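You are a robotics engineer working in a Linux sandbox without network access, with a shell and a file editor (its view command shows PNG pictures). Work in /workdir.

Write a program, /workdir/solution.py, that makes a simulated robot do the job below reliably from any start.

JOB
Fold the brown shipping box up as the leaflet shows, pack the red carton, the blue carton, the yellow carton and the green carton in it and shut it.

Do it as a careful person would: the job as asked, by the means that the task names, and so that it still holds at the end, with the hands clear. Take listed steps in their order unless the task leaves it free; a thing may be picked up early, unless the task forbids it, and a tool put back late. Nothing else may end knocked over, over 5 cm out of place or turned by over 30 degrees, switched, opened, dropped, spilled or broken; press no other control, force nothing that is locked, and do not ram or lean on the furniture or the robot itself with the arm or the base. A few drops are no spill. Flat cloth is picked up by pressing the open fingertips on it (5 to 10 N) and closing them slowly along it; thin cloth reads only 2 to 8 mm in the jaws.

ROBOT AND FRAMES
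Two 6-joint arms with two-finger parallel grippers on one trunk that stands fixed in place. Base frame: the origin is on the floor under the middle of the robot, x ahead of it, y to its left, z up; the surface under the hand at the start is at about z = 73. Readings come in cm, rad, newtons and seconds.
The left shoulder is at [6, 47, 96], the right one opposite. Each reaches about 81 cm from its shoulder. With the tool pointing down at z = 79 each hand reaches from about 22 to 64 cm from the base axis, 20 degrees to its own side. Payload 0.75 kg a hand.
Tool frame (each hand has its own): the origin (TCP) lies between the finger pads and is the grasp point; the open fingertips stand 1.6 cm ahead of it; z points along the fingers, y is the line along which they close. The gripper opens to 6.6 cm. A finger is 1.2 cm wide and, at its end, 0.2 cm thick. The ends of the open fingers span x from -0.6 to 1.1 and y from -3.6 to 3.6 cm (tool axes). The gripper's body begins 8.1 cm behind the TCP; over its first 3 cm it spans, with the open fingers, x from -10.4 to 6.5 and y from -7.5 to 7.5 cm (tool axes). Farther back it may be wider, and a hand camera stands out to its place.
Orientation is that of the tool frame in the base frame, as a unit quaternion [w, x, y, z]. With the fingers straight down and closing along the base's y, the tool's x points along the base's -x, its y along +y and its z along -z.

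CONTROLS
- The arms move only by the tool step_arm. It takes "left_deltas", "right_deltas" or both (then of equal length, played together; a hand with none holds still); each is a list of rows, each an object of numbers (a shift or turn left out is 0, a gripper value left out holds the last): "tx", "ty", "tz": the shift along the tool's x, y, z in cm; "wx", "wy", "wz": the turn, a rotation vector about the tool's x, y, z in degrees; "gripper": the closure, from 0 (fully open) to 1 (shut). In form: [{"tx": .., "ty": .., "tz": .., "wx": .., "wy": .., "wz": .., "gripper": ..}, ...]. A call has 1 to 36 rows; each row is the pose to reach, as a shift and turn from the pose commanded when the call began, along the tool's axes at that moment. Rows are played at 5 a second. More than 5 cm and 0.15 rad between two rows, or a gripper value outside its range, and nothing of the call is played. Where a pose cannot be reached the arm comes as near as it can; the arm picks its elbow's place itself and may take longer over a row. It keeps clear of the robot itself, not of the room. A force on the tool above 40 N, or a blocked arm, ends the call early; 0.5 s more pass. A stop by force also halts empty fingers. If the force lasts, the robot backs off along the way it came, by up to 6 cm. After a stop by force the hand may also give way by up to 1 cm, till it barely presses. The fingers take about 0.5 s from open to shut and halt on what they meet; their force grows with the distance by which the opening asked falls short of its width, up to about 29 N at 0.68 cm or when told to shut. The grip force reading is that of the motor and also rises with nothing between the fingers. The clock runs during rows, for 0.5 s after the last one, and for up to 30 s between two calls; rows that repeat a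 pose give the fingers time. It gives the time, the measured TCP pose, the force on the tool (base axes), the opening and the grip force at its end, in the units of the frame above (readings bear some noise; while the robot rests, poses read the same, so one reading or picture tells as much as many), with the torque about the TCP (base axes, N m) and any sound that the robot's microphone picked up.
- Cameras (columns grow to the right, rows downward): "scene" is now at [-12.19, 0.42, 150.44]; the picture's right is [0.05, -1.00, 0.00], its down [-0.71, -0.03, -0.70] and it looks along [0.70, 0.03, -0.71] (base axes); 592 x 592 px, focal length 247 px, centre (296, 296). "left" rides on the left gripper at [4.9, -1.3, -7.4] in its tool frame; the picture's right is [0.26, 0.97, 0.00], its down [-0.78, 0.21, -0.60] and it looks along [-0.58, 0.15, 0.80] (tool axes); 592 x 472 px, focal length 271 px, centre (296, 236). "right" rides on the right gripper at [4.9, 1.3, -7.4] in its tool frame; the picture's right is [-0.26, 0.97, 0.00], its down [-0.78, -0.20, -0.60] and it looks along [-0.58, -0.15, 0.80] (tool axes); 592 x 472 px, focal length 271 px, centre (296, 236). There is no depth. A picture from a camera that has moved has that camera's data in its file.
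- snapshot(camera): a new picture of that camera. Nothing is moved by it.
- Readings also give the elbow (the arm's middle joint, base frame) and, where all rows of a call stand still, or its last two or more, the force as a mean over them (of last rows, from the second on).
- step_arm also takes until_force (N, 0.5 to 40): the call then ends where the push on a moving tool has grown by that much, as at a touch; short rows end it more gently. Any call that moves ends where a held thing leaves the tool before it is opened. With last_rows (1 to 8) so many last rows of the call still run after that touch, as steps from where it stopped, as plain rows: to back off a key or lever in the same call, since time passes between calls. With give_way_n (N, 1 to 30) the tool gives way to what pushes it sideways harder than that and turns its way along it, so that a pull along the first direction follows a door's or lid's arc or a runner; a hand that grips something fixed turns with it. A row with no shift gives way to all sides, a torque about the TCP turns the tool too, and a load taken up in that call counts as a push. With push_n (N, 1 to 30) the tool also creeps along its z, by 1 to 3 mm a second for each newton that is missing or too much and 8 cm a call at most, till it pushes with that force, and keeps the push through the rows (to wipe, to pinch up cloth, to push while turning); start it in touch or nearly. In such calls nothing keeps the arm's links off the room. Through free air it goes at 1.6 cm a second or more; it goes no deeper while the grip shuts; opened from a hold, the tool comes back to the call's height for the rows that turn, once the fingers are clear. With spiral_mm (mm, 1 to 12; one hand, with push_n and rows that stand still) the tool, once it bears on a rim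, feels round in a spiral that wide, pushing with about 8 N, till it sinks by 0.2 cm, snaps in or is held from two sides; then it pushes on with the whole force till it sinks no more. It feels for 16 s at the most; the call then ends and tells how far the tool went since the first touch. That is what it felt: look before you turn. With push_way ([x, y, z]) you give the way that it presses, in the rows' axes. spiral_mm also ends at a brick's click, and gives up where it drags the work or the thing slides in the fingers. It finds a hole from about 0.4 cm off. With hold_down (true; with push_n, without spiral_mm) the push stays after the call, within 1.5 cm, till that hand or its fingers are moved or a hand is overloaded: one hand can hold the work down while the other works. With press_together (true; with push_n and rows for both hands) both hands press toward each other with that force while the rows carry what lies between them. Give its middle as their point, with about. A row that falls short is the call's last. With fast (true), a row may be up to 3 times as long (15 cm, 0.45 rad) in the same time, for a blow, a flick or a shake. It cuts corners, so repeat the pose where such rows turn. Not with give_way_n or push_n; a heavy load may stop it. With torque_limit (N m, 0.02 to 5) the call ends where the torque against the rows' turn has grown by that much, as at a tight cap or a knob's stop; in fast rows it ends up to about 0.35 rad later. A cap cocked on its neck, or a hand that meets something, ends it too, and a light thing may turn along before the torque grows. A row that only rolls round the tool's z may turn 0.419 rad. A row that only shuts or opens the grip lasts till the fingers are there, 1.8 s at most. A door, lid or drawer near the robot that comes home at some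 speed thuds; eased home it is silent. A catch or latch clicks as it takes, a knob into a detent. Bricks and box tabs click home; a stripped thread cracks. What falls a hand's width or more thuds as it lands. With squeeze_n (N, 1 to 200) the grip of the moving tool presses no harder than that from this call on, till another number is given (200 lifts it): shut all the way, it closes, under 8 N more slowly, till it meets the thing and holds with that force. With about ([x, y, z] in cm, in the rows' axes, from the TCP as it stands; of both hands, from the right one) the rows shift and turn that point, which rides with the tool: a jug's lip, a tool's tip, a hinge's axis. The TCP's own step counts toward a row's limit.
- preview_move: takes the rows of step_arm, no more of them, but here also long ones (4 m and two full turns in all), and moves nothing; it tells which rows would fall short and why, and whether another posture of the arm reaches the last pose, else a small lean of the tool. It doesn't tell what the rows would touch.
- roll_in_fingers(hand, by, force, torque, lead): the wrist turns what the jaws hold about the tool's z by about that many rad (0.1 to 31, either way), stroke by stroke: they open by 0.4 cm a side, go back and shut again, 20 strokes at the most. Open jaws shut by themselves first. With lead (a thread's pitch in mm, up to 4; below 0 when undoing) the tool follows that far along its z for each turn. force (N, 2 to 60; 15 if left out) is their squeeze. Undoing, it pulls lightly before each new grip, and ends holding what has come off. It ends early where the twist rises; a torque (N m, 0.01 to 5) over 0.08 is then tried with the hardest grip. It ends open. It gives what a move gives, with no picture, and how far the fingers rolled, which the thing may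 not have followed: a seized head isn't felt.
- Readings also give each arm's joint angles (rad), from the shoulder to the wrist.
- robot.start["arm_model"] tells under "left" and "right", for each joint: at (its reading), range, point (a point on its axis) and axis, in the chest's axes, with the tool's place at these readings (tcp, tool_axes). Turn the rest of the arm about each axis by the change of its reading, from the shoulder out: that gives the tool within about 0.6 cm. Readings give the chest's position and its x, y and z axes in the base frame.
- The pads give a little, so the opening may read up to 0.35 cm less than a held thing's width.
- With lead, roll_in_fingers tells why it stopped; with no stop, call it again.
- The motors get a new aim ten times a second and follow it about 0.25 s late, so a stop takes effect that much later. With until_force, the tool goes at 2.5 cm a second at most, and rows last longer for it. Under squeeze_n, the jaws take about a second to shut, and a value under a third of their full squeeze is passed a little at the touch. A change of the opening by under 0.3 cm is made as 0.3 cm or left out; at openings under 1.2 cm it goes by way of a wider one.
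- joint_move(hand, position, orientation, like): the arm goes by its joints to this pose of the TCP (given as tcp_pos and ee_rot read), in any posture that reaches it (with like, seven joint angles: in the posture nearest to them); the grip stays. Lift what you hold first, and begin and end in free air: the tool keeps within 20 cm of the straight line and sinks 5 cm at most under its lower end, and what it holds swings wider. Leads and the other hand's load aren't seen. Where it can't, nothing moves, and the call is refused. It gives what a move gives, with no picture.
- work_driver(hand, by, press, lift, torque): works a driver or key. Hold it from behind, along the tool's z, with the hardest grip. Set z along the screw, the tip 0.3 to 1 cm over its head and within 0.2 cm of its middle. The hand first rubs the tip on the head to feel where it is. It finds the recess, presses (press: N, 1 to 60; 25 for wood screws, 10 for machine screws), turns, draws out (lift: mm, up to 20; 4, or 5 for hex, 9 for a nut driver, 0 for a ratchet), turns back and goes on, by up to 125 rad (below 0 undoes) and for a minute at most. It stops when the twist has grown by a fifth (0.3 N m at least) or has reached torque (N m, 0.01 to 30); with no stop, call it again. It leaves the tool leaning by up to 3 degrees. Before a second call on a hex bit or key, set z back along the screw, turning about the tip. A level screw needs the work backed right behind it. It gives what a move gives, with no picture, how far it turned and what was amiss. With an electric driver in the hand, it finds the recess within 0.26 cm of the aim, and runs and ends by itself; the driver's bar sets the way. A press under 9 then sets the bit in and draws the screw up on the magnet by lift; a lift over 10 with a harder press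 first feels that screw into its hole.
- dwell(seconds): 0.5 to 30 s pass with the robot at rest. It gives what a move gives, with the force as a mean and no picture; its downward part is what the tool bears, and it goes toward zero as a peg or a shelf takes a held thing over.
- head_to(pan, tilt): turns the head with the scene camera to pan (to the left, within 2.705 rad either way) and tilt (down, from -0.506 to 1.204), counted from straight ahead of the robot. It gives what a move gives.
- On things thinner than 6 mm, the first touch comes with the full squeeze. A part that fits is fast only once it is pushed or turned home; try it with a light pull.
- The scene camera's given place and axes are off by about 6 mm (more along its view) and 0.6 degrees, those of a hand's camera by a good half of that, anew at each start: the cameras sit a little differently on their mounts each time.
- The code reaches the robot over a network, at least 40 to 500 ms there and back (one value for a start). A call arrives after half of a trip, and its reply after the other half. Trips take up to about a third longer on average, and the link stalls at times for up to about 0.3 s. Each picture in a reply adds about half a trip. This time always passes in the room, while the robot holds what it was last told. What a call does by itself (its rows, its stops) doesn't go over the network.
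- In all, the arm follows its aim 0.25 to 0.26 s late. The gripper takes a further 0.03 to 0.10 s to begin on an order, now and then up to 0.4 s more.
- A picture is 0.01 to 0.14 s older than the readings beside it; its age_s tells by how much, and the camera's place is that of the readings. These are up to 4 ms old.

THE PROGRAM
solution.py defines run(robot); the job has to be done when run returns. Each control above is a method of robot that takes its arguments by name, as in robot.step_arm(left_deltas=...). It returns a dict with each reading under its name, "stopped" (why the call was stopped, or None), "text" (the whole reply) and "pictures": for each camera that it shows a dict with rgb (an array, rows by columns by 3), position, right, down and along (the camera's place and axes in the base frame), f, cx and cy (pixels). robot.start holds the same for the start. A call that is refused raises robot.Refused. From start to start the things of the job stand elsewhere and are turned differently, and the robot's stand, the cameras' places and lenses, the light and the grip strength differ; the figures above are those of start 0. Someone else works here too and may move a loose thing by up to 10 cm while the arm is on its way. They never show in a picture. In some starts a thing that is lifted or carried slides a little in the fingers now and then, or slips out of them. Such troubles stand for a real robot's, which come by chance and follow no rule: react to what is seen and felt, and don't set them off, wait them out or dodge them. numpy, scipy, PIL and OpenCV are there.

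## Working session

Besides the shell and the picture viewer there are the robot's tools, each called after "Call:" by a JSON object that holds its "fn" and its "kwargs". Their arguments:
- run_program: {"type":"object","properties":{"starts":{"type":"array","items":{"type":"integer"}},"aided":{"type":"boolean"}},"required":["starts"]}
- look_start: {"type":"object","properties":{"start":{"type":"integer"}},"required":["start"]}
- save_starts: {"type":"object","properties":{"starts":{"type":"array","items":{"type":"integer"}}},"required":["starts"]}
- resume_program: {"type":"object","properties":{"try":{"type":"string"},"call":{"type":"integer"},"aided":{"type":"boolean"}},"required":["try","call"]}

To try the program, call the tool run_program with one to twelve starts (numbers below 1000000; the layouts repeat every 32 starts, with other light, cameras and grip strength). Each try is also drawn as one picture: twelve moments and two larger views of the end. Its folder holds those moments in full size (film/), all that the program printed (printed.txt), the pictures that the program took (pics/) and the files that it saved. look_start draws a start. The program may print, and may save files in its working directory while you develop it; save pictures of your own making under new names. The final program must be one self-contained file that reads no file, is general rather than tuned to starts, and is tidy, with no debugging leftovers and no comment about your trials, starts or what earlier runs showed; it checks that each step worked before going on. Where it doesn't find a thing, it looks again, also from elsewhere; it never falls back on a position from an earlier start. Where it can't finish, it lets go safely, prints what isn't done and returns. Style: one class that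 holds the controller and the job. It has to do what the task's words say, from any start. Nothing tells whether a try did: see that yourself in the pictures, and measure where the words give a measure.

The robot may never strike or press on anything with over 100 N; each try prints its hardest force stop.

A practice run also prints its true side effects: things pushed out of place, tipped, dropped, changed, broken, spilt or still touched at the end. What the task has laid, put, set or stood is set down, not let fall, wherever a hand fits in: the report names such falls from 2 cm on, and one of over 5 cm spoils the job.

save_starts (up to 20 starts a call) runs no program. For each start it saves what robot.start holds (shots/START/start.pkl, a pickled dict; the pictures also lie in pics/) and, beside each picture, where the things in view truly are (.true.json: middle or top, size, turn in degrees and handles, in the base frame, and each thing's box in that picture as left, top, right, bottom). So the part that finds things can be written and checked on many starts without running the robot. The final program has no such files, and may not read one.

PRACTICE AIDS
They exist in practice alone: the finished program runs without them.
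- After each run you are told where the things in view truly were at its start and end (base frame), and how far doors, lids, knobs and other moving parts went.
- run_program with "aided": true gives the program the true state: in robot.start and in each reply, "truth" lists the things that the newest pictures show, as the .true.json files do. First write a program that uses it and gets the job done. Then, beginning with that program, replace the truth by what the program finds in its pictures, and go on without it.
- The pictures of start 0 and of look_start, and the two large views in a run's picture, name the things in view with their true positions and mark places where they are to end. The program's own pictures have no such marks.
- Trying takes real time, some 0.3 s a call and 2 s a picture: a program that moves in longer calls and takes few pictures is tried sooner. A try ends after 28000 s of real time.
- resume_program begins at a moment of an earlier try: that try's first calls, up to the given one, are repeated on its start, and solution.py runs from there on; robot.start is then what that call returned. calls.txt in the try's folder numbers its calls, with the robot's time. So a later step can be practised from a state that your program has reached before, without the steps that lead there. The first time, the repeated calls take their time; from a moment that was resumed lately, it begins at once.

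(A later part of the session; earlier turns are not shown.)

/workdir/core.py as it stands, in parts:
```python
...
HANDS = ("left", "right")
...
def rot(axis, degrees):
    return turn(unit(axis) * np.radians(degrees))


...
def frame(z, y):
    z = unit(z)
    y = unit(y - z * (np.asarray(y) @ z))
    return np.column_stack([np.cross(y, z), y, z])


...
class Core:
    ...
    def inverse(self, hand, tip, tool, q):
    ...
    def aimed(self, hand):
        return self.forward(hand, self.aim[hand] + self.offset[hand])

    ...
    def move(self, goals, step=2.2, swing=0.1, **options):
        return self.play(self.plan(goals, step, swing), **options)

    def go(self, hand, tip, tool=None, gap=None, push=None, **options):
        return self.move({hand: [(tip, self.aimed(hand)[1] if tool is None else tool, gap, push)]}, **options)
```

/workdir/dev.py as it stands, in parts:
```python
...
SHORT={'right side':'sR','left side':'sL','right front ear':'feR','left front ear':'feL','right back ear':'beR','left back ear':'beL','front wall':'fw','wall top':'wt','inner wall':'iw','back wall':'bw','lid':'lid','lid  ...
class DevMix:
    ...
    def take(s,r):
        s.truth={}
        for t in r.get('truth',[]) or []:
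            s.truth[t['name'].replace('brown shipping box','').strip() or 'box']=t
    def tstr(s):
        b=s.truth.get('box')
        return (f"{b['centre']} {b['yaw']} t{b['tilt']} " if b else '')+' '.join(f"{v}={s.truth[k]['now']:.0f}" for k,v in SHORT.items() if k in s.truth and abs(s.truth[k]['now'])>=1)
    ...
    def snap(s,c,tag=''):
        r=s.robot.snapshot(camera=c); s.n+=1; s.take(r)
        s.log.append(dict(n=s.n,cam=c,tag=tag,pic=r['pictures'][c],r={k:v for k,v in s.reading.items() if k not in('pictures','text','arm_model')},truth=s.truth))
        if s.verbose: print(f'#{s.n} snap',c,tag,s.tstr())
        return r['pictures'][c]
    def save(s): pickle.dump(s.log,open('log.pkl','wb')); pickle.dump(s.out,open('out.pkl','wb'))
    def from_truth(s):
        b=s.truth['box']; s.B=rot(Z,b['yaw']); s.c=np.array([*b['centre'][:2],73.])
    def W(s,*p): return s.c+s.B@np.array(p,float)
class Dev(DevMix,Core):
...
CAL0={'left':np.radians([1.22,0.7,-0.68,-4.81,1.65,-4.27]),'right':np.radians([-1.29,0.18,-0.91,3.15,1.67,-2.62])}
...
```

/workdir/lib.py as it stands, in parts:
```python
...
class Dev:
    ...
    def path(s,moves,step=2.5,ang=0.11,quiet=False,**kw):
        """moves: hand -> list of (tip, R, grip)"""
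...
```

View /workdir/start0/pics/000_left.png

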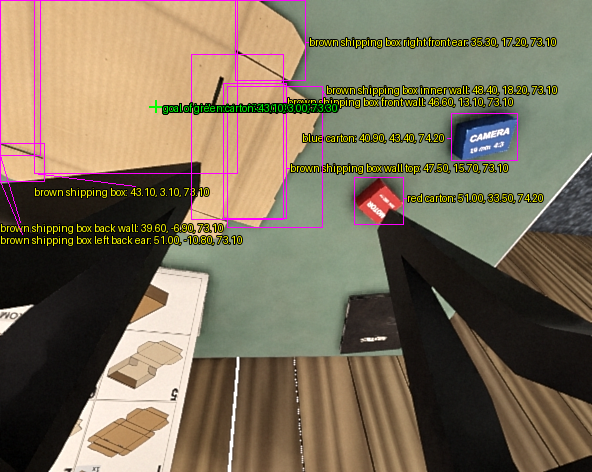

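```bash
cd /workdir && for r in 008 009; do cat runs/${r}_start0/solution.py; cut -c1-200 runs/${r}_start0/printed.txt | head -24; done; cat runs/021_start0/solution.py; cut -c1-200 runs/021_start0/printed.txt | head -14
```

```text
import sys; sys.path.insert(0,'/workdir')
from dev import *
def run(robot):
    d=Dev(robot); d.offset=CAL0; d.from_truth(); W=d.W; B=d.B
    try:
        d.verbose=False
        Rr=frame(B@[0,-.6,-1],-B@X)
        d.move({'right':[(W(3,6.5,5),Rr,6)],'left':[(W(15,-6,9),frame(-Z,-B@X),6.6)]})
        d.go('right',W(3,6.5,.6),step=1)
        d.go('right',W(3,7.3,-1.5),step=.3)
        for beta,push in ((0,1.0),(20,1.0),(35,1.0),(50,1.0)):
            Rl=frame(B@[-np.tan(np.radians(beta)),0,-1],-B@X); o=Rl[:,1]*3.3
            d.verbose=False
            d.go('left',W(16,-6,3)+o,Rl); d.snap('scene'); d.from_truth()
            d.go('left',W(15.5,-6,-.2)+o,step=1)
            print('beta',beta,push); d.verbose=True
            d.go('left',W(14.4-push,-6,-0.2)+o,step=.3)
            for z in (0,.2,.4,.7,1.1,1.6):
                d.go('left',W(14.4-push-z*.3,-6,z)+o,step=.1)
                if z==.4: d.snap('left')
            if d.truth['right side']['now']>10: break
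            d.verbose=False
            d.go('left',W(14,-6,3)+o)
        d.snap('left'); d.snap('scene')
    finally: d.save()
beta 0 1.0
#7 L[10.14 -5.68  0.3 ] e[0.04 0.32 0.5 ] F[ 9. -2.  7.] w6.6 | [43.6, 3.1, 73.1] 160.0 t0 
#8 L[ 9.99 -5.94  0.32] e[-0.11  0.06  0.32] F[-3.  1. -3.] w6.6 | [43.6, 3.1, 73.1] 160.0 t0 
#9 L[ 9.91 -5.95  0.37] e[-0.13  0.05  0.17] F[-0. -0. -2.] w6.6 | [43.6, 3.1, 73.1] 160.0 t0 
#10 L[ 9.93 -5.96  0.41] e[-0.05  0.04  0.01] F[ 1. -0. -3.] w6.6 | [43.6, 3.1, 73.1] 160.0 t0 
#11 snap left  [43.6, 3.1, 73.1] 160.0 t0 
#12 L[ 9.75 -5.96  0.78] e[-0.14  0.04  0.08] F[-0.  0. -4.] w6.6 | [43.6, 3.1, 73.1] 160.0 t0 
#13 L[ 9.79 -5.99  1.07] e[ 0.02  0.01 -0.03] F[ 1. -1. -4.] w6.6 | [43.6, 3.2, 73.1] 160.0 t0 
#14 L[ 9.57 -5.97  1.6 ] e[-0.05  0.03 -0.  ] F[ 0.  0. -3.] w6.6 | [43.6, 3.2, 73.1] 160.0 t0 
beta 20 1.0
#19 L[10.89 -6.1   1.09] e[ 0.59 -0.04  0.17] F[18. -7. 14.] w6.6 | [44.1, 2.8, 73.1] 159.0 t0 
#20 L[10.8  -6.14  1.16] e[ 0.5  -0.08  0.03] F[ 8. -2. -2.] w6.6 | [44.2, 2.7, 73.1] 159.0 t0 
#21 L[10.7  -6.21  1.16] e[ 0.46 -0.16 -0.17] F[ 6. -1. -4.] w6.6 | [44.2, 2.7, 73.1] 159.0 t0 
#22 L[10.66 -6.21  1.25] e[ 0.48 -0.16 -0.28] F[ 9. -2. -4.] w6.6 | [44.3, 2.7, 73.1] 159.0 t0 sR=2
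#23 snap left  [44.3, 2.7, 73.1] 159.0 t0 sR=2
#24 L[10.57 -6.16  1.41] e[ 0.48 -0.1  -0.42] F[ 5. -1. -5.] w6.6 | [44.3, 2.7, 73.1] 158.0 t0 sR=3
#25 L[10.5  -6.25  1.62] e[ 0.53 -0.19 -0.61] F[ 6. -2. -6.] w6.6 | [44.3, 2.7, 73.1] 158.0 t0 sR=6
#26 L[10.41 -6.25  1.98] e[ 0.59 -0.2  -0.75] F[ 8. -2. -6.] w6.6 | [44.4, 2.6, 73.2] 158.0 t1 sR=9
beta 35 1.0
#31 L[11.03 -5.86  2.  ] e[0.33 0.28 0.31] F[18. -7. 15.] w6.6 | [45.0, 2.1, 73.1] 156.0 t0 
#32 L[10.89 -6.    2.02] e[0.19 0.14 0.13] F[9. 0. 1.] w6.6 | [45.1, 2.1, 73.1] 156.0 t0 
#33 L[10.67 -6.08  2.1 ] e[0.03 0.06 0.  ] F[ 7. -2. -3.] w6.6 | [45.2, 2.0, 73.1] 155.0 t0 
#34 L[10.72 -6.1   2.13] e[ 0.14  0.04 -0.16] F[ 4. -0. -4.] w6.6 | [45.2, 2.0, 73.1] 155.0 t0 sR=2
#35 snap left  [45.2, 2.0, 73.1] 155.0 t0 sR=2
import sys; sys.path.insert(0,'/workdir')
from dev import *
def run(robot):
    d=Dev(robot); d.offset=CAL0; d.from_truth(); W=d.W; B=d.B
    try:
        d.verbose=False
        Rr=frame(B@[0,-.8,-1],-B@X)
        Rl=frame(B@[-.27,0,-1],B@X); o=-Rl[:,1]*3.3; y=-2
        d.move({'right':[(W(3,6.5,5),Rr,6)],'left':[(W(16,y,4)+o,Rl,6.6)]})
        d.go('right',W(3,6.5,.6),step=1)
        d.go('right',W(3,7.6,-1.8),step=.3)
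        d.snap('scene'); d.from_truth()
        d.go('left',W(15.5,y,-.2)+o,step=1)
        d.verbose=True
        d.go('left',W(13.0,y,-0.2)+o,step=.3)
        def arc(a,r,dz=0): return W(9.65+r*np.cos(np.radians(a))-1.4,y,r*np.sin(np.radians(a))+dz)+o
        for a in (5,10,20,30,40,50): d.go('left',arc(a,4.6,0),step=.2)
        d.snap('left'); d.snap('scene')
        d.go('left',W(15.5,y,3.5)+o,step=.5)
        d.go('left',W(15.5,y,.1)+o,step=.5)
        for x,z in ((13,.3),(11,1.8),(9.5,3),(15,3),(15,1),(11,2),(8,3),(14,3),(14,2),(6.5,3),(12,3)):
            d.go('left',W(x,y,z)+o,step=.5)
        d.snap('left'); d.snap('scene')
    finally: d.save()
#6 L[10.72 -1.86  0.81] e[0.91 0.14 0.14] F[20. -9. 14.] w6.6 | [43.9, 2.7, 73.1] 160.0 t0 
#7 L[10.37 -1.97  0.99] e[ 0.72  0.03 -0.27] F[12. -2. -2.] w6.6 | [44.2, 2.6, 73.1] 159.0 t0 sR=2
#8 L[10.34 -1.97  1.03] e[ 0.75  0.03 -0.62] F[ 6.  0. -5.] w6.6 | [44.2, 2.5, 73.1] 159.0 t0 sR=2
#9 L[10.22 -2.02  1.62] e[ 0.83 -0.02 -0.82] F[ 7. -2. -6.] w6.6 | [44.3, 2.5, 73.1] 159.0 t0 sR=9
#10 L[10.1  -2.02  2.  ] e[ 1.05 -0.02 -1.16] F[ 8. -2. -7.] w6.6 | [44.3, 2.5, 73.1] 159.0 t0 sR=14
#11 L[ 8.53 -2.05  3.8 ] e[-0.05 -0.05 -0.02] F[ 0. -0. -4.] w6.6 | [44.3, 2.5, 73.1] 159.0 t0 
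#12 L[ 7.97 -2.    4.46] e[-0.05  0.    0.08] F[ 1. -0. -2.] w6.6 | [44.3, 2.5, 73.1] 159.0 t0 
#13 snap left  [44.3, 2.5, 73.1] 159.0 t0 
#14 snap scene  [44.3, 2.5, 73.1] 159.0 t0 
#15 L[12.17 -1.97  4.48] e[-0.14  0.03  0.12] F[-5.  3. -3.] w6.6 | [44.3, 2.5, 73.1] 159.0 t0 
#16 L[12.47 -2.02  1.12] e[ 0.15 -0.02  0.16] F[ 3. -1.  2.] w6.6 | [44.3, 2.5, 73.1] 159.0 t0 
#17 L[ 9.57 -1.95  1.41] e[-0.25  0.05  0.25] F[ 5. -3.  2.] w6.6 | [44.3, 2.5, 73.1] 159.0 t0 
#18 L[ 7.66 -2.01  2.83] e[-0.16 -0.01  0.17] F[ 5. -4.  1.] w6.6 | [44.3, 2.5, 73.1] 159.0 t0 
#19 L[ 6.23 -2.11  4.09] e[-0.09 -0.11  0.22] F[ 4. -2.  1.] w6.6 | [44.3, 2.5, 73.1] 159.0 t0 
#20 L[11.66 -2.15  3.94] e[-0.16 -0.15  0.08] F[-4.  3. -3.] w6.6 | [44.3, 2.5, 73.1] 159.0 t0 
#21 L[11.83 -2.14  1.98] e[ 0.01 -0.14  0.12] F[ 0. -1.  2.] w6.6 | [44.3, 2.5, 73.1] 159.0 t0 
#22 L[ 7.72 -2.01  2.93] e[-0.09 -0.01  0.07] F[ 5. -3.  1.] w6.6 | [44.3, 2.5, 73.1] 159.0 t0 
#23 L[ 4.71 -1.99  4.08] e[-0.11  0.01  0.22] F[ 5. -3.  1.] w6.6 | [44.3, 2.5, 73.1] 159.0 t0 
#24 L[10.64 -2.09  3.83] e[-0.18 -0.08 -0.03] F[-5.  3. -2.] w6.6 | [44.3, 2.5, 73.1] 159.0 t0 
#25 L[10.72 -2.09  2.87] e[-0.1  -0.09  0.01] F[-0. -1.  2.] w6.6 | [44.3, 2.5, 73.1] 159.0 t0 
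#26 L[ 3.33 -2.04  4.01] e[ 0.02 -0.03  0.15] F[ 6. -3.  1.] w6.6 | [44.3, 2.5, 73.1] 159.0 t0 
#27 L[ 8.72 -2.1   3.88] e[-0.1  -0.09  0.02] F[-6.  4. -3.] w6.6 | [44.3, 2.5, 73.1] 159.0 t0 
#28 snap left  [44.3, 2.5, 73.1] 159.0 t0 
#29 snap scene  [44.3, 2.5, 73.1] 159.0 t0 
import sys; sys.path.insert(0,'/workdir')
from dev import *
def run(robot):
    d=Dev(robot); d.offset=CAL0; d.from_truth(); W=d.W
    try:
        h='left'
        def pose(ph,gap,P,up=0,sq=0,out=0):
            a=np.radians(ph); u=d.B@U; y=u*np.cos(a)+Z*np.sin(a); z=u*np.sin(a)-Z*np.cos(a)
            zo=.22+gap*np.sin(a); th=np.arcsin(max(0,zo)/L)
            return (W(*H)+u*(L*np.cos(th)+out)+Z*(zo+up)-y*gap/2,frame(z,y*sg),gap-sq,-P*Z)
        def wait(n,t):
            o=[]
            for i in range(n):
                r=robot.dwell(seconds=t); d.take(r); o.append(f"{r['time']:.1f}:{d.truth['right side']['now']:.1f}/{r['left_finger_force']:.0f}")
            print('   ',*o)
        U=X; H=(9.65,-5,0); L=4.78; sg=-1; P=15; t=-2.2
        d.move({h:[pose(t,6.6,0,3,out=1)]})
        d.move({h:[pose(t,6.6,0,0,out=1),pose(t,6.6,P,out=1)]},step=.7)
        d.move({h:[pose(t,5.9,P,sq=.2,out=-.1),pose(-1,5.7,P,sq=.45,out=-.1)]},step=.2)
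        d.move({h:[pose(3,5.5,P,sq=.45,out=-.1),pose(12,5.3,P,sq=.45,out=-.1),pose(36,5.2,P,sq=.45,out=-.1)]})
        wait(5,1.5)
        d.move({h:[pose(36,6.6,5,out=1.1),pose(36,6.6,0,4,out=1.1)]},step=.5)
        wait(3,2)
        d.from_truth(); B=d.B
        def at(th,r,beta=8,dz=0):
            a=np.radians(th); b=np.radians(beta); u=B@X
            e=u*np.cos(a)+Z*np.sin(a); n=Z*np.cos(a)-u*np.sin(a)
            y=u*np.cos(b)-Z*np.sin(b); z=-u*np.sin(b)-Z*np.cos(b)
            return (W(9.65,-4,.15+dz)+r*e-.15*n-3.3*y,frame(z,-y),6.6)
        Rr=frame(B@[0,-.8,-1],-B@X)
        d.move({'left':[at(0,6,25,dz=5)]})
        d.move({'right':[(W(3,6,5),Rr,4)]})
        d.move({'right':[(W(3,6,.4),Rr,4),(W(3,6,.4),Rr,4,-20*Z)],'left':[at(0,6,25,dz=.3)]},step=1)
        last=4
        for top,t in ((60,0),(60,3),(90,0),(90,3),(110,0),(110,3),(130,3)):
            be=lambda a: np.clip(45-a,8,25)
            d.move({'left':[at(a,3.9,be(a)) for a in np.linspace(last,top,8)]},step=.6)
            if t: wait(1,6)
            last=max(15,top-55)
            d.move({'left':[at(a,3.9,be(a)) for a in np.linspace(top,last,8)]},step=1)
        wait(4,15)
        d.snap('scene')
    finally: d.save()
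#1 L[12.19 -5.06  3.07] e[ 0.06 -0.06 -0.02] F[ 3. -3.  2.] w6.6/0 | [43.1, 3.1, 73.1] 161.0 t0 
#2 L[12.12 -5.03  0.05] e[-0.02 -0.03 -0.04] F[-3.  1. 22.] w6.6/0 | [43.1, 3.1, 73.1] 161.0 t0 
#3 L[11.9  -5.04  0.17] e[ 0.42 -0.04  0.  ] F[11. -4. 18.] w5.6/12 | [43.1, 3.1, 73.1] 161.0 t0 sR=2
#4 L[10.99 -4.9   1.59] e[ 0.07  0.1  -0.16] F[12. -4. 18.] w4.6/0 | [43.7, 2.8, 73.2] 161.0 t0 
    13.7:0.8/0 16.0:0.9/0 18.2:0.9/0 20.6:0.9/0 22.9:0.9/0
  !! 5 stopped in row 2 (left hand): the force on the tool passed its limit at 40 N (the readings []
#5 L[10.88 -4.82  2.29] e[ 0.34  0.18 -3.87] F[ 4. -2.  6.] w6.5/0 | [44.3, 2.3, 73.1] 160.0 t0 sR=1
    26.9:1.3/0 29.7:1.3/0 32.5:1.3/0
#6 L[12.66 -4.1   6.51] e[-0.   -0.1   0.11] F[-4.  4. -3.] w6.6/0 | [44.4, 2.3, 73.1] 160.0 t0 sR=1
#7 R[2.85 5.99 5.17] e[-0.15 -0.01  0.17] F[-1. -1.  1.] w4.1/0 | [44.4, 2.3, 73.1] 160.0 t0 sR=1
#8 R[3.02 6.03 0.29] e[ 0.02  0.03 -0.11] F[ 0.  0. 20.] w4.1/0 L[12.81 -4.2   1.61] e[ 0.16 -0.2  -0.08] F[ 3. -3.  4.] w6.6/0 | [44.4, 2.3, 73.1] 160.0 t0 sR=1
#9 L[ 8.51 -4.01  4.04] e[ 0.05 -0.01  0.12] F[ 5. -2.  1.] w6.6/0 | [44.4, 2.3, 73.1] 160.0 t0 sR=1
#10 L[10.58 -4.18  2.21] e[ 0.12 -0.18 -0.2 ] F[-2.  1.  0.] w6.6/0 | [44.4, 2.3, 73.1] 160.0 t0 sR=1
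#11 L[ 8.41 -3.95  4.1 ] e[-0.05  0.06  0.18] F[ 6. -2.  1.] w6.6/0 | [44.4, 2.3, 73.1] 160.0 t0 sR=1
```

```bash
cd /workdir
cat > solution.py <<'EOF'
import sys; sys.path.insert(0,'/workdir')
from dev import *
def run(robot):
    d=Dev(robot); d.offset=CAL0; d.from_truth()
    try:
        h='left'; L=4.78; sg=-1; H=d.W(9.65,-3,0); u=d.B@X
        def ax(ph):
            a=np.radians(ph); return u*np.cos(a)+Z*np.sin(a), u*np.sin(a)-Z*np.cos(a)
        def outer(x,z,ph,g,P=0,S=0):
            y,zz=ax(ph); return (H+u*x+Z*z-y*g/2,frame(zz,y*sg),g,-P*Z-S*u)
        def inner(a,ph,g,P=0,S=0,sq=0,up=0):
            y,zz=ax(ph); return (H-u*a+Z*(.3+up)+y*g/2,frame(zz,y*sg),g-sq,-P*Z-S*u)
        def edge(th,a,s):
            t=np.radians(th); D=np.array([L*np.cos(t)+.15*np.sin(t)+a,L*np.sin(t)-.15*np.cos(t)-.15])
            g=np.sqrt(D@D-s*s); return np.degrees(np.arctan2(D[1],D[0])-np.arctan2(s,g)),g-.07*s
        def wait(n,t):
            o=[]
            for i in range(n):
                r=robot.dwell(seconds=t); d.n+=1; d.take(r); o.append(f"{d.truth['right side']['now']:.1f}")
            print('   ',*o)
        P=18
        d.verbose=False
        d.move({h:[outer(L+1,3,-6,6.6)]})
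        d.move({h:[outer(L+1,0,-6,6.6),outer(L+1,0,-6,6.6,6),outer(L-.2,0,-6,6.6,6,3)]},step=.5)
        d.verbose=True
        d.move({h:[outer(L-.2,0,-6,6.6,P,9)]},step=.5)
        for x,ph,g in ((.5,-4,6.5),(.8,-2,6.3),(1.0,0,6.1)):
            d.move({h:[outer(L-x,max(0,.3+g*np.sin(np.radians(ph))),ph,g,P,9)]},step=.2)
        H=H-u*1.0
        for th,a in ((8,1.4),(14,1.3),(20,1.2),(28,1.1),(38,1.0)):
            ph,g=edge(th,a,0); d.move({h:[inner(a,ph,g,P,8,.35)]},swing=.04)
        wait(2,2)
        d.move({h:[inner(a,ph,g+.2,10),inner(a,ph-8,6.6,8),inner(1.0,-3,6.6,8)]},step=.4)
        wait(1,1)
        th0=d.truth['right side']['now']; s=L*np.sin(np.radians(th0))
        d.from_truth(); H=d.W(9.65,-3,0); u=d.B@X; a=1.6
        d.move({h:[inner(a,0,6.6,0,up=.3),inner(a,-2,6.6,10)]},step=.4)
        for th in np.linspace(th0,65,5):
            ph,g=edge(th,a,s); d.move({h:[inner(a,ph,g,P,4,.25)]},swing=.06)
        for th in (80,95,110,125):
            t=np.radians(th-ph); g=L*np.cos(t)+a*np.cos(np.radians(ph))+.15*np.sin(t)-.15*np.sin(np.radians(ph))
            d.move({h:[inner(a,ph,g,P,4,.3)]},step=.2)
        wait(2,2)
        d.move({h:[inner(a,ph,4,8),inner(a,10,5,5)]},step=.4)
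        wait(3,2)
        d.snap('scene')
    finally: d.save()
EOF
```

```text
(no output)
```

Call:
{"fn": "run_program", "kwargs": {"starts": [0], "aided": true}}

```text
start 0: the program crashed; ended at 40 s after 20 calls; force stops 0; side effects: spares parcel is still touched; spares parcel right side is still touched; picture: runs/023_start0/film.png
truly, at the start (base frame, cm): brown shipping box middle [43.1, 3.1, 73.1], turned 161.0 degrees; red carton middle [51.0, 33.5, 74.2], turned -124.0 degrees; brown shipping box inside top [43.1, 3.0, 73.3], turned 161.0 degrees; blue carton middle [40.9, 43.4, 74.2], turned 110.0 degrees; yellow carton middle [37.6, -35.3, 73.9], turned 110.0 degrees; green carton middle [61.9, -40.6, 74.1], turned -74.0 degrees; brown shipping box lid middle [36.3, -16.4, 73.1], turned to 0.0 degrees (shut 90.0, open 0.0); brown shipping box back wall middle [39.6, -6.9, 73.1], turned to -0.0 degrees (shut 90.0, open 0.0); brown shipping box left lid wing middle [46.6, -20.3, 73.1], turned to 0.0 degrees (shut 90.0, open 0.0); brown shipping box right front ear middle [35.3, 17.2, 73.1], turned to -0.0 degrees (shut 90.0, open 0.0); brown shipping box lid flap middle [33.1, -25.4, 73.1], turned to 0.0 degrees (shut 90.0, open 0.0); brown shipping box left back ear middle [51.0, -10.8, 73.1], turned to 0.0 degrees (shut 90.0, open 0.0); brown shipping box right lid wing middle [25.8, -13.0, 73.1], turned to 0.0 degrees (shut 90.0, open 0.0); brown shipping box wall top middle [47.5, 15.7, 73.1], turned to -0.0 degrees (shut 90.0, open 0.0); brown shipping box front wall middle [46.6, 13.1, 73.1], turned to -0.0 degrees (shut 90.0, open 0.0); brown shipping box inner wall middle [48.4, 18.2, 73.1], turned to -0.0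 degrees (shut 90.0, open 0.0)
truly, at the end (base frame, cm): brown shipping box middle [45.6, 2.3, 73.1], turned 161.0 degrees; red carton middle [51.0, 33.5, 74.2], turned -124.0 degrees; brown shipping box inside top [45.5, 2.2, 73.3], turned 161.0 degrees; blue carton middle [40.9, 43.4, 74.2], turned 110.0 degrees; yellow carton middle [37.6, -35.3, 73.9], turned 110.0 degrees; green carton middle [61.9, -40.6, 74.1], turned -74.0 degrees; brown shipping box right side middle [34.7, 6.0, 74.8], turned to 41.6 degrees (shut 90.0, open 0.0); brown shipping box right front ear middle [38.2, 16.2, 74.7], turned to 0.1 degrees (shut 90.0, open 0.0); brown shipping box front wall middle [49.0, 12.3, 73.2], turned to 0.1 degrees (shut 90.0, open 0.0); brown shipping box right back ear middle [31.4, -4.0, 74.7], turned to 0.0 degrees (shut 90.0, open 0.0); brown shipping box wall top middle [49.8, 14.9, 73.2], turned to -0.0 degrees (shut 90.0, open 0.0); brown shipping box inner wall middle [50.7, 17.5, 73.2], turned to -0.0 degrees (shut 90.0, open 0.0); brown shipping box back wall middle [42.2, -7.7, 73.1], turned to 0.0 degrees (shut 90.0, open 0.0); brown shipping box left side middle [57.0, -1.5, 73.2], turned to 0.1 degrees (shut 90.0, open 0.0); brown shipping box left front ear middle [60.4, 8.6, 73.2], turned to 0.1 degrees (shut 90.0, open 0.0); brown shipping box lid middle [38.9, -17.2, 73.2], turned to -0.0 degrees (shut 90.0, open 0.0)
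truly, parts that move: brown shipping box lid turns from 90 (shut) to 0 (open) degrees: 0 at the start, -0.1 to 0 on the way, -0 at the end; brown shipping box back wall turns from 90 (shut) to 0 (open) degrees: -0 at the start, -0 to 0.1 on the way, 0 at the end; brown shipping box left lid wing turns from 90 (shut) to 0 (open) degrees: 0 at the start, 0 to 0 on the way, 0 at the end; brown shipping box right front ear turns from 90 (shut) to 0 (open) degrees: -0 at the start, -0 to 0.1 on the way, 0.1 at the end; brown shipping box lid flap turns from 90 (shut) to 0 (open) degrees: 0 at the start, 0 to 0 on the way, 0 at the end; brown shipping box left back ear turns from 90 (shut) to 0 (open) degrees: 0 at the start, 0 to 0 on the way, 0 at the end; brown shipping box right lid wing turns from 90 (shut) to 0 (open) degrees: 0 at the start, 0 to 0.1 on the way, 0.1 at the end; brown shipping box wall top turns from 90 (shut) to 0 (open) degrees: -0 at the start, -0 to -0 on the way, -0 at the end
#3 L[11.35 -2.95  0.25] e[ 0.4   0.05 -0.1 ] F[16. -4. 22.] w6.6/0 | [43.3, 3.0, 73.2] 161.0 t0 
#4 L[11.19 -2.96  0.12] e[ 0.5   0.04 -0.1 ] F[20. -5. 23.] w6.6/0 | [43.3, 3.0, 73.2] 160.0 t0 
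#5 L[10.61 -2.89  0.06] e[ 0.13  0.11 -0.13] F[14. -4. 18.] w6.4/3 | [43.9, 2.7, 73.1] 160.0 t0 
#6 L[ 9.91 -3.02  0.15] e[-0.47 -0.02 -0.15] F[10. -2. 13.] w6.2/2 | [44.7, 2.5, 73.1] 160.0 t0 sR=1
#7 L[ 9.77 -3.01  0.37] e[-0.56 -0.01 -0.11] F[10. -3. 14.] w6.2/9 | [44.8, 2.5, 73.1] 160.0 t0 sR=6
#8 L[ 9.71 -3.08  0.59] e[-0.63 -0.08 -0.14] F[ 9. -2. 13.] w5.9/8 | [44.9, 2.5, 73.1] 160.0 t0 sR=11
#9 L[ 9.57 -3.03  0.85] e[-0.75 -0.03 -0.13] F[11. -2. 15.] w5.9/7 | [45.0, 2.4, 73.1] 160.0 t0 sR=17
#10 L[ 9.45 -3.06  1.11] e[-0.79 -0.06 -0.17] F[11. -2. 16.] w5.8/9 | [45.0, 2.4, 73.1] 160.0 t0 sR=25
#11 L[ 9.12 -3.05  1.46] e[-0.96 -0.05 -0.18] F[ 9. -3. 16.] w5.1/0 | [45.2, 2.4, 73.1] 160.0 t0 sR=6
    6.5 6.5
#14 L[10.91 -3.19  0.16] e[-0.03 -0.19  0.04] F[-7.  3.  2.] w6.6/0 | [44.6, 2.8, 73.1] 161.0 t0 sR=6
    6.5
#16 L[11.57 -3.25  0.13] e[ 0.22 -0.25 -0.06] F[-3.  2. -1.] w6.6/0 | [44.7, 2.8, 73.1] 160.0 t0 sR=6
#17 L[11.41 -3.21  0.1 ] e[ 0.21 -0.21 -0.05] F[ 2.  1. 12.] w6.1/2 | [44.8, 2.7, 73.1] 160.0 t0 sR=6
#18 L[11.06 -3.09  0.57] e[-0.07 -0.09 -0.18] F[10. -4. 18.] w6.0/0 | [45.2, 2.5, 73.1] 161.0 t0 sR=18
#19 L[10.66 -3.06  1.14] e[-0.24 -0.06 -0.16] F[12. -5. 19.] w5.9/5 | [45.4, 2.4, 73.1] 161.0 t0 sR=27
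#20 L[10.12 -2.94  1.65] e[-0.43  0.06 -0.12] F[14. -4. 20.] w5.7/6 | [45.6, 2.3, 73.1] 161.0 t0 sR=42
Traceback (most recent call last):
  File "solution.py", line 39, in run
    ph,g=edge(th,a,s); d.move({h:[inner(a,ph,g,P,4,.25)]},swing=.06)
                       ~~~~~~^^^^^^^^^^^^^^^^^^^^^^^^^^^^^^^^^^^^^^^
  File "/workdir/core.py", line 177, in move
    return self.play(self.plan(goals, step, swing), **options)
                     ~~~~~~~~~^^^^^^^^^^^^^^^^^^^^
  File "/workdir/core.py", line 138, in plan
    raise Failure(f"the {h} hand cannot reach {np.round(p0 + u * (p1 - p0), 1)} {q[h]}")
core.Failure: the left hand cannot reach [35.8  9.  75. ] [ 0.79  1.19  0.58  0.28  1.89 -1.11]
```

```bash
cd /workdir && cat > kin.py <<'EOF'
import pickle, numpy as np
from core import *
np.set_printoptions(precision=2,suppress=True,linewidth=170)
class Fake:
    def __init__(s,n=0): s.start=pickle.load(open(f'/workdir/shots/{n}/start.pkl','rb'))
def make(n=0): return Core(Fake(n))
def margin(d,h,tip,R,q=None):
    q0=d.aim[h].copy() if q is None else q
    best=(-9,None)
    for roll in ((q0[5],) if q is not None else (q0[5],q0[5]-2.5,q0[5]+2)):
        q1=q0.copy(); q1[5]=roll
        q1,e=d.inverse(h,np.asarray(tip,float),R,q1)
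        lo,hi=d.model[h]['range'].T.copy(); lo[2]=.2
        m=min((q1-lo).min(),(hi-q1).min()) if e<.05 else -e/10
        if m>best[0]: best=(m,q1)
    return best
if __name__=='__main__':
    d=make()
    for h in HANDS:
        print(d.model[h]['range'].T); print(d.model[h]['point']); print(d.model[h]['axis'])
    for name,x,u in (('near',30,-X),('near',34,-X),('far',49,X),('far',53,X)):
      for y in (0,6,12,18):
        o=f'{name} x={x} y={y}: '
        for ga in (0,15,30,45):
            ms=[]
            for ph in (-6,20,35,45):
                a=np.radians(ph); yy=u*np.cos(a)+Z*np.sin(a); zz=u*np.sin(a)-Z*np.cos(a)
                z2=zz*np.cos(np.radians(ga))-Y*np.sin(np.radians(ga))
                ms.append(margin(d,'left',np.array([x,y,73.3])+yy*2,frame(z2,yy*np.sign(u[0])))[0])
            o+=f' g{ga}'+str(np.array(ms))
        print(o)
EOF
python3 kin.py; python3 - <<'EOF'
import json
for n in range(32):
    T={t['name']:t for t in json.load(open(f'/workdir/shots/{n}/pics/000_scene.true.json'))['things']}
    b=T['brown shipping box']; print(n,b['centre'][:2],b['yaw'],*[f"{k[0]}{T[k]['centre'][:2]}" for k in T if 'carton' in k],end=' | ' if n%2==0 else '\n')
EOF
```

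```text
[[-3.05 -1.82  0.03 -3.05 -1.83 -3.05]
 [ 3.05  1.22  3.11  3.05  2.2   3.05]]
[[  6.01  47.    91.2 ]
 [  6.01  47.    96.  ]
 [ 16.25  37.59 123.24]
 [ 30.81  24.21 120.29]
 [ 38.1   17.51 118.81]
 [ 38.    17.58 108.34]]
[[ 0.    0.   -1.  ]
 [ 0.68  0.74  0.  ]
 [ 0.68  0.74  0.  ]
 [-0.73  0.67  0.15]
 [ 0.68  0.74 -0.  ]
 [ 0.01 -0.01  1.  ]]
[[-3.05 -1.82  0.03 -3.05 -1.83 -3.05]
 [ 3.05  1.22  3.11  3.05  2.2   3.05]]
[[  6.01 -47.    91.19]
 [  6.01 -47.    96.  ]
 [ 17.9  -35.49 121.72]
 [ 32.05 -21.78 118.29]
 [ 39.12 -14.93 116.58]
 [ 39.04 -15.03 106.1 ]]
[[ 0.    0.    1.  ]
 [-0.7   0.72  0.  ]
 [-0.7   0.72  0.  ]
 [ 0.71  0.69 -0.17]
 [-0.7   0.72 -0.  ]
 [-0.01 -0.01 -1.  ]]
near x=30 y=0:  g0[ 0.38  0.22 -0.02 -0.85] g15[0.5  0.37 0.23 0.11] g30[0.55 0.44 0.33 0.24] g45[0.3  0.45 0.36 0.29]
near x=30 y=6:  g0[0.53 0.39 0.25 0.12] g15[0.62 0.49 0.36 0.26] g30[0.64 0.54 0.43 0.34] g45[0.13 0.52 0.43 0.36]
near x=30 y=12:  g0[0.64 0.51 0.38 0.27] g15[0.72 0.59 0.46 0.36] g30[0.53 0.62 0.5  0.41] g45[-0.03  0.57  0.49  0.42]
near x=30 y=18:  g0[0.74 0.61 0.48 0.37] g15[0.8  0.67 0.54 0.44] g30[0.25 0.67 0.56 0.47] g45[-0.11  0.61  0.52  0.45]
near x=34 y=0:  g0[ 0.33  0.12 -0.56 -1.51] g15[ 0.45  0.3   0.13 -0.35] g30[0.5  0.38 0.25 0.15] g45[0.48 0.39 0.3  0.23]
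near x=34 y=6:  g0[ 0.48  0.32  0.14 -0.29] g15[0.57 0.43 0.28 0.16] g30[0.6  0.48 0.36 0.26] g45[0.29 0.47 0.38 0.31]
near x=34 y=12:  g0[0.6  0.45 0.29 0.17] g15[0.67 0.53 0.39 0.28] g30[0.67 0.56 0.44 0.34] g45[0.15 0.53 0.44 0.36]
near x=34 y=18:  g0[0.7  0.55 0.4  0.29] g15[0.75 0.61 0.47 0.36] g30[0.49 0.62 0.5  0.4 ] g45[0.04 0.57 0.48 0.4 ]
far x=49 y=0:  g0[-2.11 -0.53  0.11  0.14] g15[-1.28  0.19  0.26  0.27] g30[-0.43  0.26  0.32  0.32] g45[0.06 0.25 0.29 0.29]
far x=49 y=6:  g0[-1.22  0.22  0.3   0.3 ] g15[-0.03  0.34  0.39  0.39] g30[0.16 0.37 0.41 0.41] g45[0.18 0.34 0.37 0.36]
far x=49 y=12:  g0[0.06 0.37 0.42 0.42] g15[0.21 0.45 0.49 0.48] g30[0.27 0.46 0.49 0.48] g45[0.25 0.39 0.43 0.41]
far x=49 y=18:  g0[0.23 0.47 0.52 0.51] g15[0.32 0.53 0.56 0.55] g30[0.34 0.52 0.55 0.53] g45[0.31 0.28 0.47 0.45]
far x=53 y=0:  g0[-2.55 -1.22 -0.42  0.04] g15[-3.23  0.04  0.17  0.2 ] g30[-1.56  0.15  0.24  0.25] g45[-0.97  0.15  0.21  0.22]
far x=53 y=6:  g0[-1.97  0.09  0.21  0.23] g15[-1.25  0.24  0.32  0.33] g30[-0.4   0.28  0.34  0.35] g45[0.04 0.25 0.3  0.3 ]
far x=53 y=12:  g0[-1.14  0.27  0.35  0.36] g15[-0.05  0.36  0.42  0.42] g30[0.13 0.37 0.42 0.42] g45[0.14 0.32 0.36 0.36]
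far x=53 y=18:  g0[0.06 0.39 0.45 0.45] g15[0.18 0.45 0.5  0.49] g30[0.22 0.44 0.48 0.48] g45[0.2  0.37 0.4  0.4 ]
0 [43.1, 3.1] 161.0 r[51.0, 33.5] b[40.9, 43.4] y[37.6, -35.3] g[61.9, -40.6] | 1 [34.8, 9.0] -175.0 r[23.3, 41.7] b[35.0, 41.2] y[32.0, -32.4] g[53.6, -36.3]
2 [41.2, -0.4] 175.0 r[39.7, 38.1] b[62.9, 21.7] y[52.1, -37.3] g[48.8, -50.7] | 3 [44.2, 9.6] 146.0 r[28.1, 25.9] b[33.9, 35.0] y[31.0, -33.3] g[53.1, -13.5]
4 [41.6, 16.4] 162.0 r[66.5, 36.0] b[62.5, 48.6] y[61.6, -26.4] g[40.8, -24.0] | 5 [39.6, 15.7] 150.0 r[44.5, 42.2] b[28.8, 42.1] y[39.1, -36.4] g[57.2, -17.5]
6 [44.1, 11.1] 141.0 r[46.6, 38.6] b[38.0, 48.9] y[39.7, -25.2] g[56.2, -22.9] | 7 [45.7, -7.8] 27.0 r[31.6, 29.3] b[34.7, 38.7] y[38.9, -38.3] g[68.1, -29.0]
8 [41.8, -2.9] -15.0 r[30.4, 24.7] b[33.3, 42.9] y[56.9, -26.1] g[53.4, -39.1] | 9 [39.0, 15.7] 164.0 r[33.9, 45.6] b[57.9, 37.3] y[33.3, -22.2] g[56.4, -32.1]
10 [42.4, 10.7] 146.0 r[34.3, 38.6] b[52.8, 44.8] y[54.6, -25.9] g[45.8, -20.8] | 11 [39.6, 11.0] -163.0 r[26.4, 35.4] b[34.1, 38.0] y[35.9, -36.1] g[29.0, -20.2]
12 [43.4, 12.7] -15.0 r[31.5, 41.8] b[53.4, 49.7] y[32.7, -24.8] g[47.5, -12.8] | 13 [40.1, -0.6] 149.0 r[36.8, 33.7] b[45.5, 38.3] y[61.2, -25.0] g[48.0, -41.1]
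14 [46.5, -1.1] -164.0 r[38.3, 36.0] b[47.1, 40.1] y[35.0, -36.2] g[50.9, -39.5] | 15 [46.6, -0.5] 180.0 r[29.4, 30.0] b[33.9, 21.7] y[26.2, -23.0] g[28.3, -50.2]
16 [38.5, -0.7] 170.0 r[45.5, 25.2] b[55.9, 27.8] y[30.8, -38.5] g[34.3, -48.7] | 17 [44.6, 0.8] -162.0 r[33.4, 40.8] b[51.1, 37.3] y[33.5, -23.9] g[52.5, -38.6]
18 [43.3, 4.3] -173.0 r[39.8, 41.3] b[65.8, 40.5] y[38.4, -38.5] g[59.6, -33.8] | 19 [43.7, 4.8] 177.0 r[42.2, 36.3] b[65.3, 25.1] y[44.5, -30.3] g[40.3, -38.5]
20 [42.7, 3.6] 151.0 r[40.2, 30.0] b[59.1, 35.9] y[42.0, -36.7] g[54.2, -32.2] | 21 [35.3, -6.3] 165.0 r[29.3, 27.3] b[51.9, 29.9] y[49.4, -41.3] g[58.9, -32.7]
22 [42.4, 2.3] -178.0 r[41.9, 44.0] b[46.2, 32.8] y[67.9, -30.0] g[40.8, -40.7] | 23 [47.8, 15.9] 167.0 r[42.8, 44.7] b[57.4, 42.3] y[44.9, -27.3] g[63.7, -24.3]
24 [45.3, 8.3] 168.0 r[40.0, 32.8] b[30.5, 40.2] y[45.4, -32.6] g[36.1, -31.8] | 25 [33.3, -10.3] -167.0 r[27.6, 36.7] b[40.2, 16.7] y[27.1, -48.2] g[52.6, -44.4]
26 [44.1, 14.8] 163.0 r[48.4, 41.4] b[39.0, 41.4] y[38.2, -24.6] g[60.6, -22.4] | 27 [42.0, 5.3] -173.0 r[27.8, 31.9] b[64.8, 32.8] y[49.4, -34.1] g[45.2, -47.0]
28 [34.1, 13.1] 173.0 r[58.8, 28.0] b[39.1, 38.1] y[24.3, -29.4] g[53.9, -21.9] | 29 [38.5, 22.3] -154.0 r[54.5, 52.8] b[35.9, 47.1] y[32.1, -14.8] g[30.7, -32.3]
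30 [39.4, 4.6] -165.0 r[71.9, 24.1] b[51.6, 38.0] y[36.8, -33.4] g[47.6, -47.6] | 31 [47.7, -3.4] -167.0 r[37.5, 39.2] b[54.6, 28.0] y[35.9, -30.8] g[69.0, -36.5]
```

```bash
cd /workdir && cat > job.py <<'EOF'
from dev import *
NAMES={v:k for k,v in SHORT.items()}
def cs(deg): return np.cos(np.radians(deg)),np.sin(np.radians(deg))
class Job(Dev):
    def __init__(s,robot):
        Dev.__init__(s,robot); s.offset=CAL0; s.ang={k:0. for k in NAMES}; s.upd()
    def upd(s):
        if 'box' in s.truth: s.from_truth()
        for k,v in NAMES.items():
            if v in s.truth: s.ang[k]=s.truth[v]['now']
    def sense(s):
        v=s.verbose; s.verbose=False; s.snap('scene'); s.verbose=v; s.upd(); print('   sense',s.n,s.tstr())
    def wait(s,t):
        r=s.robot.dwell(seconds=t); s.n+=1; s.take(r); s.upd()
    def side(s,h): return Y if h=='left' else -Y
    def tool(s,h,u,ph,ga,sg=None):
        """closing along u (tilted up by ph), leaning ga toward own side; gives R, y, lift of tip centre"""
        t=np.cross(Z,u); t=t*np.sign(t@s.side(h)+1e-9)
        c,sn=cs(ph); y=u*c+Z*sn; z=u*sn-Z*c
        cg,sgm=cs(ga)
        if sg is None: sg=np.sign(u@(X if h=='left' else -X)+1e-9)
        return frame(z*cg-t*sgm,y*sg),y,-z*.6*abs(sgm)
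    def bite(s,h,key,hinge,out,L,th1,ga,P=18,sg=None,final=None):
        s.upd(); H=s.W(*hinge,0); u=s.B@out; th0=s.ang[key]
        def outer(x,z,ph,g,P=0,S=0):
            R,y,o=s.tool(h,u,ph,ga,sg); return (H+u*x+Z*z-y*g/2+o,R,g,-P*Z-S*u)
        def inner(a,ph,g,P=0,S=0,sq=0,up=0):
            R,y,o=s.tool(h,u,ph,ga,sg); return (H-u*a+Z*(.3+up)+y*g/2+o,R,max(0,g-sq),-P*Z-S*u)
        c0,s0=cs(th0); sl=L*s0; E=L*c0
        def edge(th,a):
            c,sn=cs(th); D=np.array([L*c+.15*sn+a,L*sn-.15*c-.15])
            g=np.sqrt(D@D-sl*sl); return np.degrees(np.arctan2(D[1],D[0])-np.arctan2(sl,g)),g-.07*sl
        v=s.verbose; s.verbose=False
        g0=min(6.6,E+2.4)
        s.move({h:[outer(E+.9,sl+2,-5,g0)]})
        if th0<4:
            s.move({h:[outer(E+.9,0,-6,g0),outer(E+.9,0,-6,g0,5),outer(E-.2,0,-6,g0,5,3),outer(E-.2,0,-6,g0,P,9)]},step=.6)
            s.verbose=v
            s.move({h:[outer(E-x,max(0,.3+g0*cs(ph)[1]),ph,g0-dg,P,9) for x,ph,dg in ((.45,-4,.1),(.7,-2,.3),(.9,0,.5))]},step=.2)
            H=H-u*1.3; a0=g0-.4-E
            ths=np.linspace(6,th1,5); As=np.linspace(a0,a0-.3,5); S=8; sq=.4
        else:
            s.move({h:[outer(E+.9,.15,-3,g0),outer(E-.3,.15,-3,g0)]},step=.6)
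            H=H-u*.3; a0=g0-E+.07*sl
            s.move({h:[inner(a0,-2,g0,P)]})
            s.verbose=v
            ths=np.linspace(th0,th1,5); As=np.linspace(a0,a0-.2,5); S=5; sq=.3
        way=[inner(a,*edge(th,a),P,S,sq) for th,a in zip(ths,As)]
        s.move({h:way},swing=.05); a=As[-1]; ph,g=edge(th1,a)
        if final is not None:
            s.move({h:[inner(a*(1-k),ph+(final-ph)*k,g*(1-k),P*(1-k/2),S) for k in (.25,.5,.75,1)]},swing=.04,step=.3); a=0; ph=final; g=0
            s.wait(2); print('   held',s.tstr())
            s.move({h:[inner(0,0,0,3)]})
            return
        s.wait(1.5); print('   held',s.tstr())
        s.verbose=False
        s.move({h:[inner(a,ph,g+.2,6),inner(a-.3,ph-5,6.6,2),inner(a-.6,ph/2,6.6,0,up=.5)]},step=.5)
        s.move({h:[inner(a-.6,0,6.6,0,up=5)]})
        s.verbose=v
        s.sense()
EOF
cat > solution.py <<'EOF'
import sys; sys.path.insert(0,'/workdir')
from job import *
def run(robot):
    d=Job(robot)
    try:
        h='left'
        d.bite(h,'sR',(9.65,-3),X,4.78,22,25)
        d.bite(h,'sR',(9.65,-3),X,4.78,52,25,P=15)
        d.bite(h,'sR',(9.65,-3),X,4.78,75,25,P=14,final=48)
        d.upd()
        p,R=d.aimed(h); T=rot(Z,180-d.truth['box']['yaw']%360)
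        d.go(h,np.array([38.5,6,73])+T@(p-d.c)+.2*Z,T@R,step=1,swing=.04)
        d.go(h,d.aimed(h)[0],gap=3)
        d.go(h,d.aimed(h)[0]+7*Z); d.sense()
        d.bite(h,'sL',(-9.65,-4),-X,4.78,22,30)
        d.bite(h,'sL',(-9.65,-4),-X,4.78,52,30,P=15)
        d.bite(h,'sL',(-9.65,-4),-X,4.78,75,30,P=14,final=42)
        d.go(h,d.aimed(h)[0],gap=3)
        d.go(h,d.aimed(h)[0]+7*Z); d.sense()
    finally: d.save()
EOF
```

```text
(no output)
```

Call:
{"fn": "run_program", "kwargs": {"starts": [0], "aided": true}}

```text
start 0: the program crashed; ended at 42 s after 19 calls; force stops 2, the hardest at 40 N; side effects: spares parcel is still touched; spares parcel right side is still touched; picture: runs/024_start0/film.png
truly, at the start (base frame, cm): brown shipping box middle [43.1, 3.1, 73.1], turned 161.0 degrees; red carton middle [51.0, 33.5, 74.2], turned -124.0 degrees; brown shipping box inside top [43.1, 3.0, 73.3], turned 161.0 degrees; blue carton middle [40.9, 43.4, 74.2], turned 110.0 degrees; yellow carton middle [37.6, -35.3, 73.9], turned 110.0 degrees; green carton middle [61.9, -40.6, 74.1], turned -74.0 degrees; brown shipping box lid middle [36.3, -16.4, 73.1], turned to 0.0 degrees (shut 90.0, open 0.0); brown shipping box back wall middle [39.6, -6.9, 73.1], turned to -0.0 degrees (shut 90.0, open 0.0); brown shipping box left lid wing middle [46.6, -20.3, 73.1], turned to 0.0 degrees (shut 90.0, open 0.0); brown shipping box right front ear middle [35.3, 17.2, 73.1], turned to -0.0 degrees (shut 90.0, open 0.0); brown shipping box lid flap middle [33.1, -25.4, 73.1], turned to 0.0 degrees (shut 90.0, open 0.0); brown shipping box left back ear middle [51.0, -10.8, 73.1], turned to 0.0 degrees (shut 90.0, open 0.0); brown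 shipping box right lid wing middle [25.8, -13.0, 73.1], turned to 0.0 degrees (shut 90.0, open 0.0); brown shipping box wall top middle [47.5, 15.7, 73.1], turned to -0.0 degrees (shut 90.0, open 0.0); brown shipping box front wall middle [46.6, 13.1, 73.1], turned to -0.0 degrees (shut 90.0, open 0.0); brown shipping box inner wall middle [48.4, 18.2, 73.1], turned to -0.0 degrees (shut 90.0, open 0.0)
truly, at the end (base frame, cm): brown shipping box middle [47.6, 0.3, 73.1], turned 155.0 degrees; red carton middle [51.0, 33.5, 74.2], turned -124.0 degrees; brown shipping box inside top [47.6, 0.1, 73.3], turned 155.0 degrees; blue carton middle [40.9, 43.4, 74.2], turned 110.0 degrees; yellow carton middle [37.6, -35.3, 73.9], turned 110.0 degrees; green carton middle [61.9, -40.6, 74.1], turned -74.0 degrees; brown shipping box right side middle [36.7, 5.4, 73.2], turned to 0.0 degrees (shut 90.0, open 0.0); brown shipping box right front ear middle [41.3, 15.1, 73.2], turned to 0.0 degrees (shut 90.0, open 0.0); brown shipping box front wall middle [52.1, 9.9, 73.2], turned to 0.0 degrees (shut 90.0, open 0.0); brown shipping box right back ear middle [32.3, -4.2, 73.2], turned to 0.0 degrees (shut 90.0, open 0.0); brown shipping box wall top middle [53.3, 12.4, 73.2], turned to 0.0 degrees (shut 90.0, open 0.0); brown shipping box inner wall middle [54.4, 14.8, 73.2], turned to -0.0 degrees (shut 90.0, open 0.0); brown shipping box back wall middle [43.2, -9.3, 73.1], turned to 0.0 degrees (shut 90.0, open 0.0); brown shipping box left side middle [58.6, -4.8, 73.2], turned to 0.0 degrees (shut 90.0, open 0.0); brown shipping box lid middle [38.9, -18.4, 73.2], turned to -0.0 degrees (shut 90.0, open 0.0); brown shipping box left front ear middle [63.1, 4.9,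 73.2], turned to 0.1 degrees (shut 90.0, open 0.0)
truly, parts that move: brown shipping box lid turns from 90 (shut) to 0 (open) degrees: 0 at the start, 0 to 0 on the way, -0 at the end; brown shipping box back wall turns from 90 (shut) to 0 (open) degrees: -0 at the start, -0 to -0 on the way, 0 at the end; brown shipping box left lid wing turns from 90 (shut) to 0 (open) degrees: 0 at the start, 0 to 0 on the way, 0 at the end; brown shipping box right front ear turns from 90 (shut) to 0 (open) degrees: -0 at the start, -0 to -0 on the way, 0 at the end; brown shipping box lid flap turns from 90 (shut) to 0 (open) degrees: 0 at the start, 0 to 0 on the way, 0 at the end; brown shipping box left back ear turns from 90 (shut) to 0 (open) degrees: 0 at the start, 0 to 0 on the way, 0 at the end; brown shipping box right lid wing turns from 90 (shut) to 0 (open) degrees: 0 at the start, 0 to 0.1 on the way, 0.1 at the end; brown shipping box wall top turns from 90 (shut) to 0 (open) degrees: -0 at the start, -0 to -0 on the way, 0 at the end
  !! 2 stopped in row 10 (left hand): the force on the tool passed its limit at 40 N (the reading []
  !! 3 stopped in row 7 (left hand): the force on the tool passed its limit at 40 N (the readings []
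#3 L[11.61 -3.02  0.56] e[ 1.13 -0.02  0.  ] F[ 3. -4. 10.] w6.4/3 | [43.1, 3.1, 73.1] 161.0 t0 
#4 L[ 9.21 -3.28  1.19] e[-0.76 -0.28 -0.1 ] F[11. -2. 17.] w5.5/0 | [45.2, 2.1, 73.1] 159.0 t0 
   held [45.2, 2.1, 73.1] 159.0 t0 
   sense 8 [44.8, 2.3, 73.1] 159.0 t0 
#11 L[ 9.61 -3.62  0.43] e[-0.87 -0.62 -0.12] F[ 8. -1. 11.] w6.1/0 | [46.6, 1.4, 73.1] 156.0 t0 
#12 L[ 7.89 -3.55  2.15] e[-1.27 -0.55 -0.1 ] F[ 7. -4. 15.] w4.9/0 | [47.0, 1.1, 73.1] 156.0 t0 
   held [47.0, 1.1, 73.1] 156.0 t0 
   sense 16 [45.9, 1.3, 73.2] 158.0 t0 
#19 L[ 9.66 -3.59  0.41] e[-0.82 -0.59 -0.14] F[ 8. -3.  9.] w6.1/0 | [47.6, 0.3, 73.1] 155.0 t0 
Traceback (most recent call last):
  File "solution.py", line 9, in run
    d.bite(h,'sR',(9.65,-3),X,4.78,75,25,P=14,final=48)
    ~~~~~~^^^^^^^^^^^^^^^^^^^^^^^^^^^^^^^^^^^^^^^^^^^^^
  File "/workdir/job.py", line 49, in bite
    s.move({h:way},swing=.05); a=As[-1]; ph,g=edge(th1,a)
    ~~~~~~^^^^^^^^^^^^^^^^^^^
  File "/workdir/core.py", line 177, in move
    return self.play(self.plan(goals, step, swing), **options)
                     ~~~~~~~~~^^^^^^^^^^^^^^^^^^^^
  File "/workdir/core.py", line 138, in plan
    raise Failure(f"the {h} hand cannot reach {np.round(p0 + u * (p1 - p0), 1)} {q[h]}")
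core.Failure: the left hand cannot reach [38.5  7.5 75.2] [ 0.65  1.19  0.67  0.59  1.73 -1.21]
```

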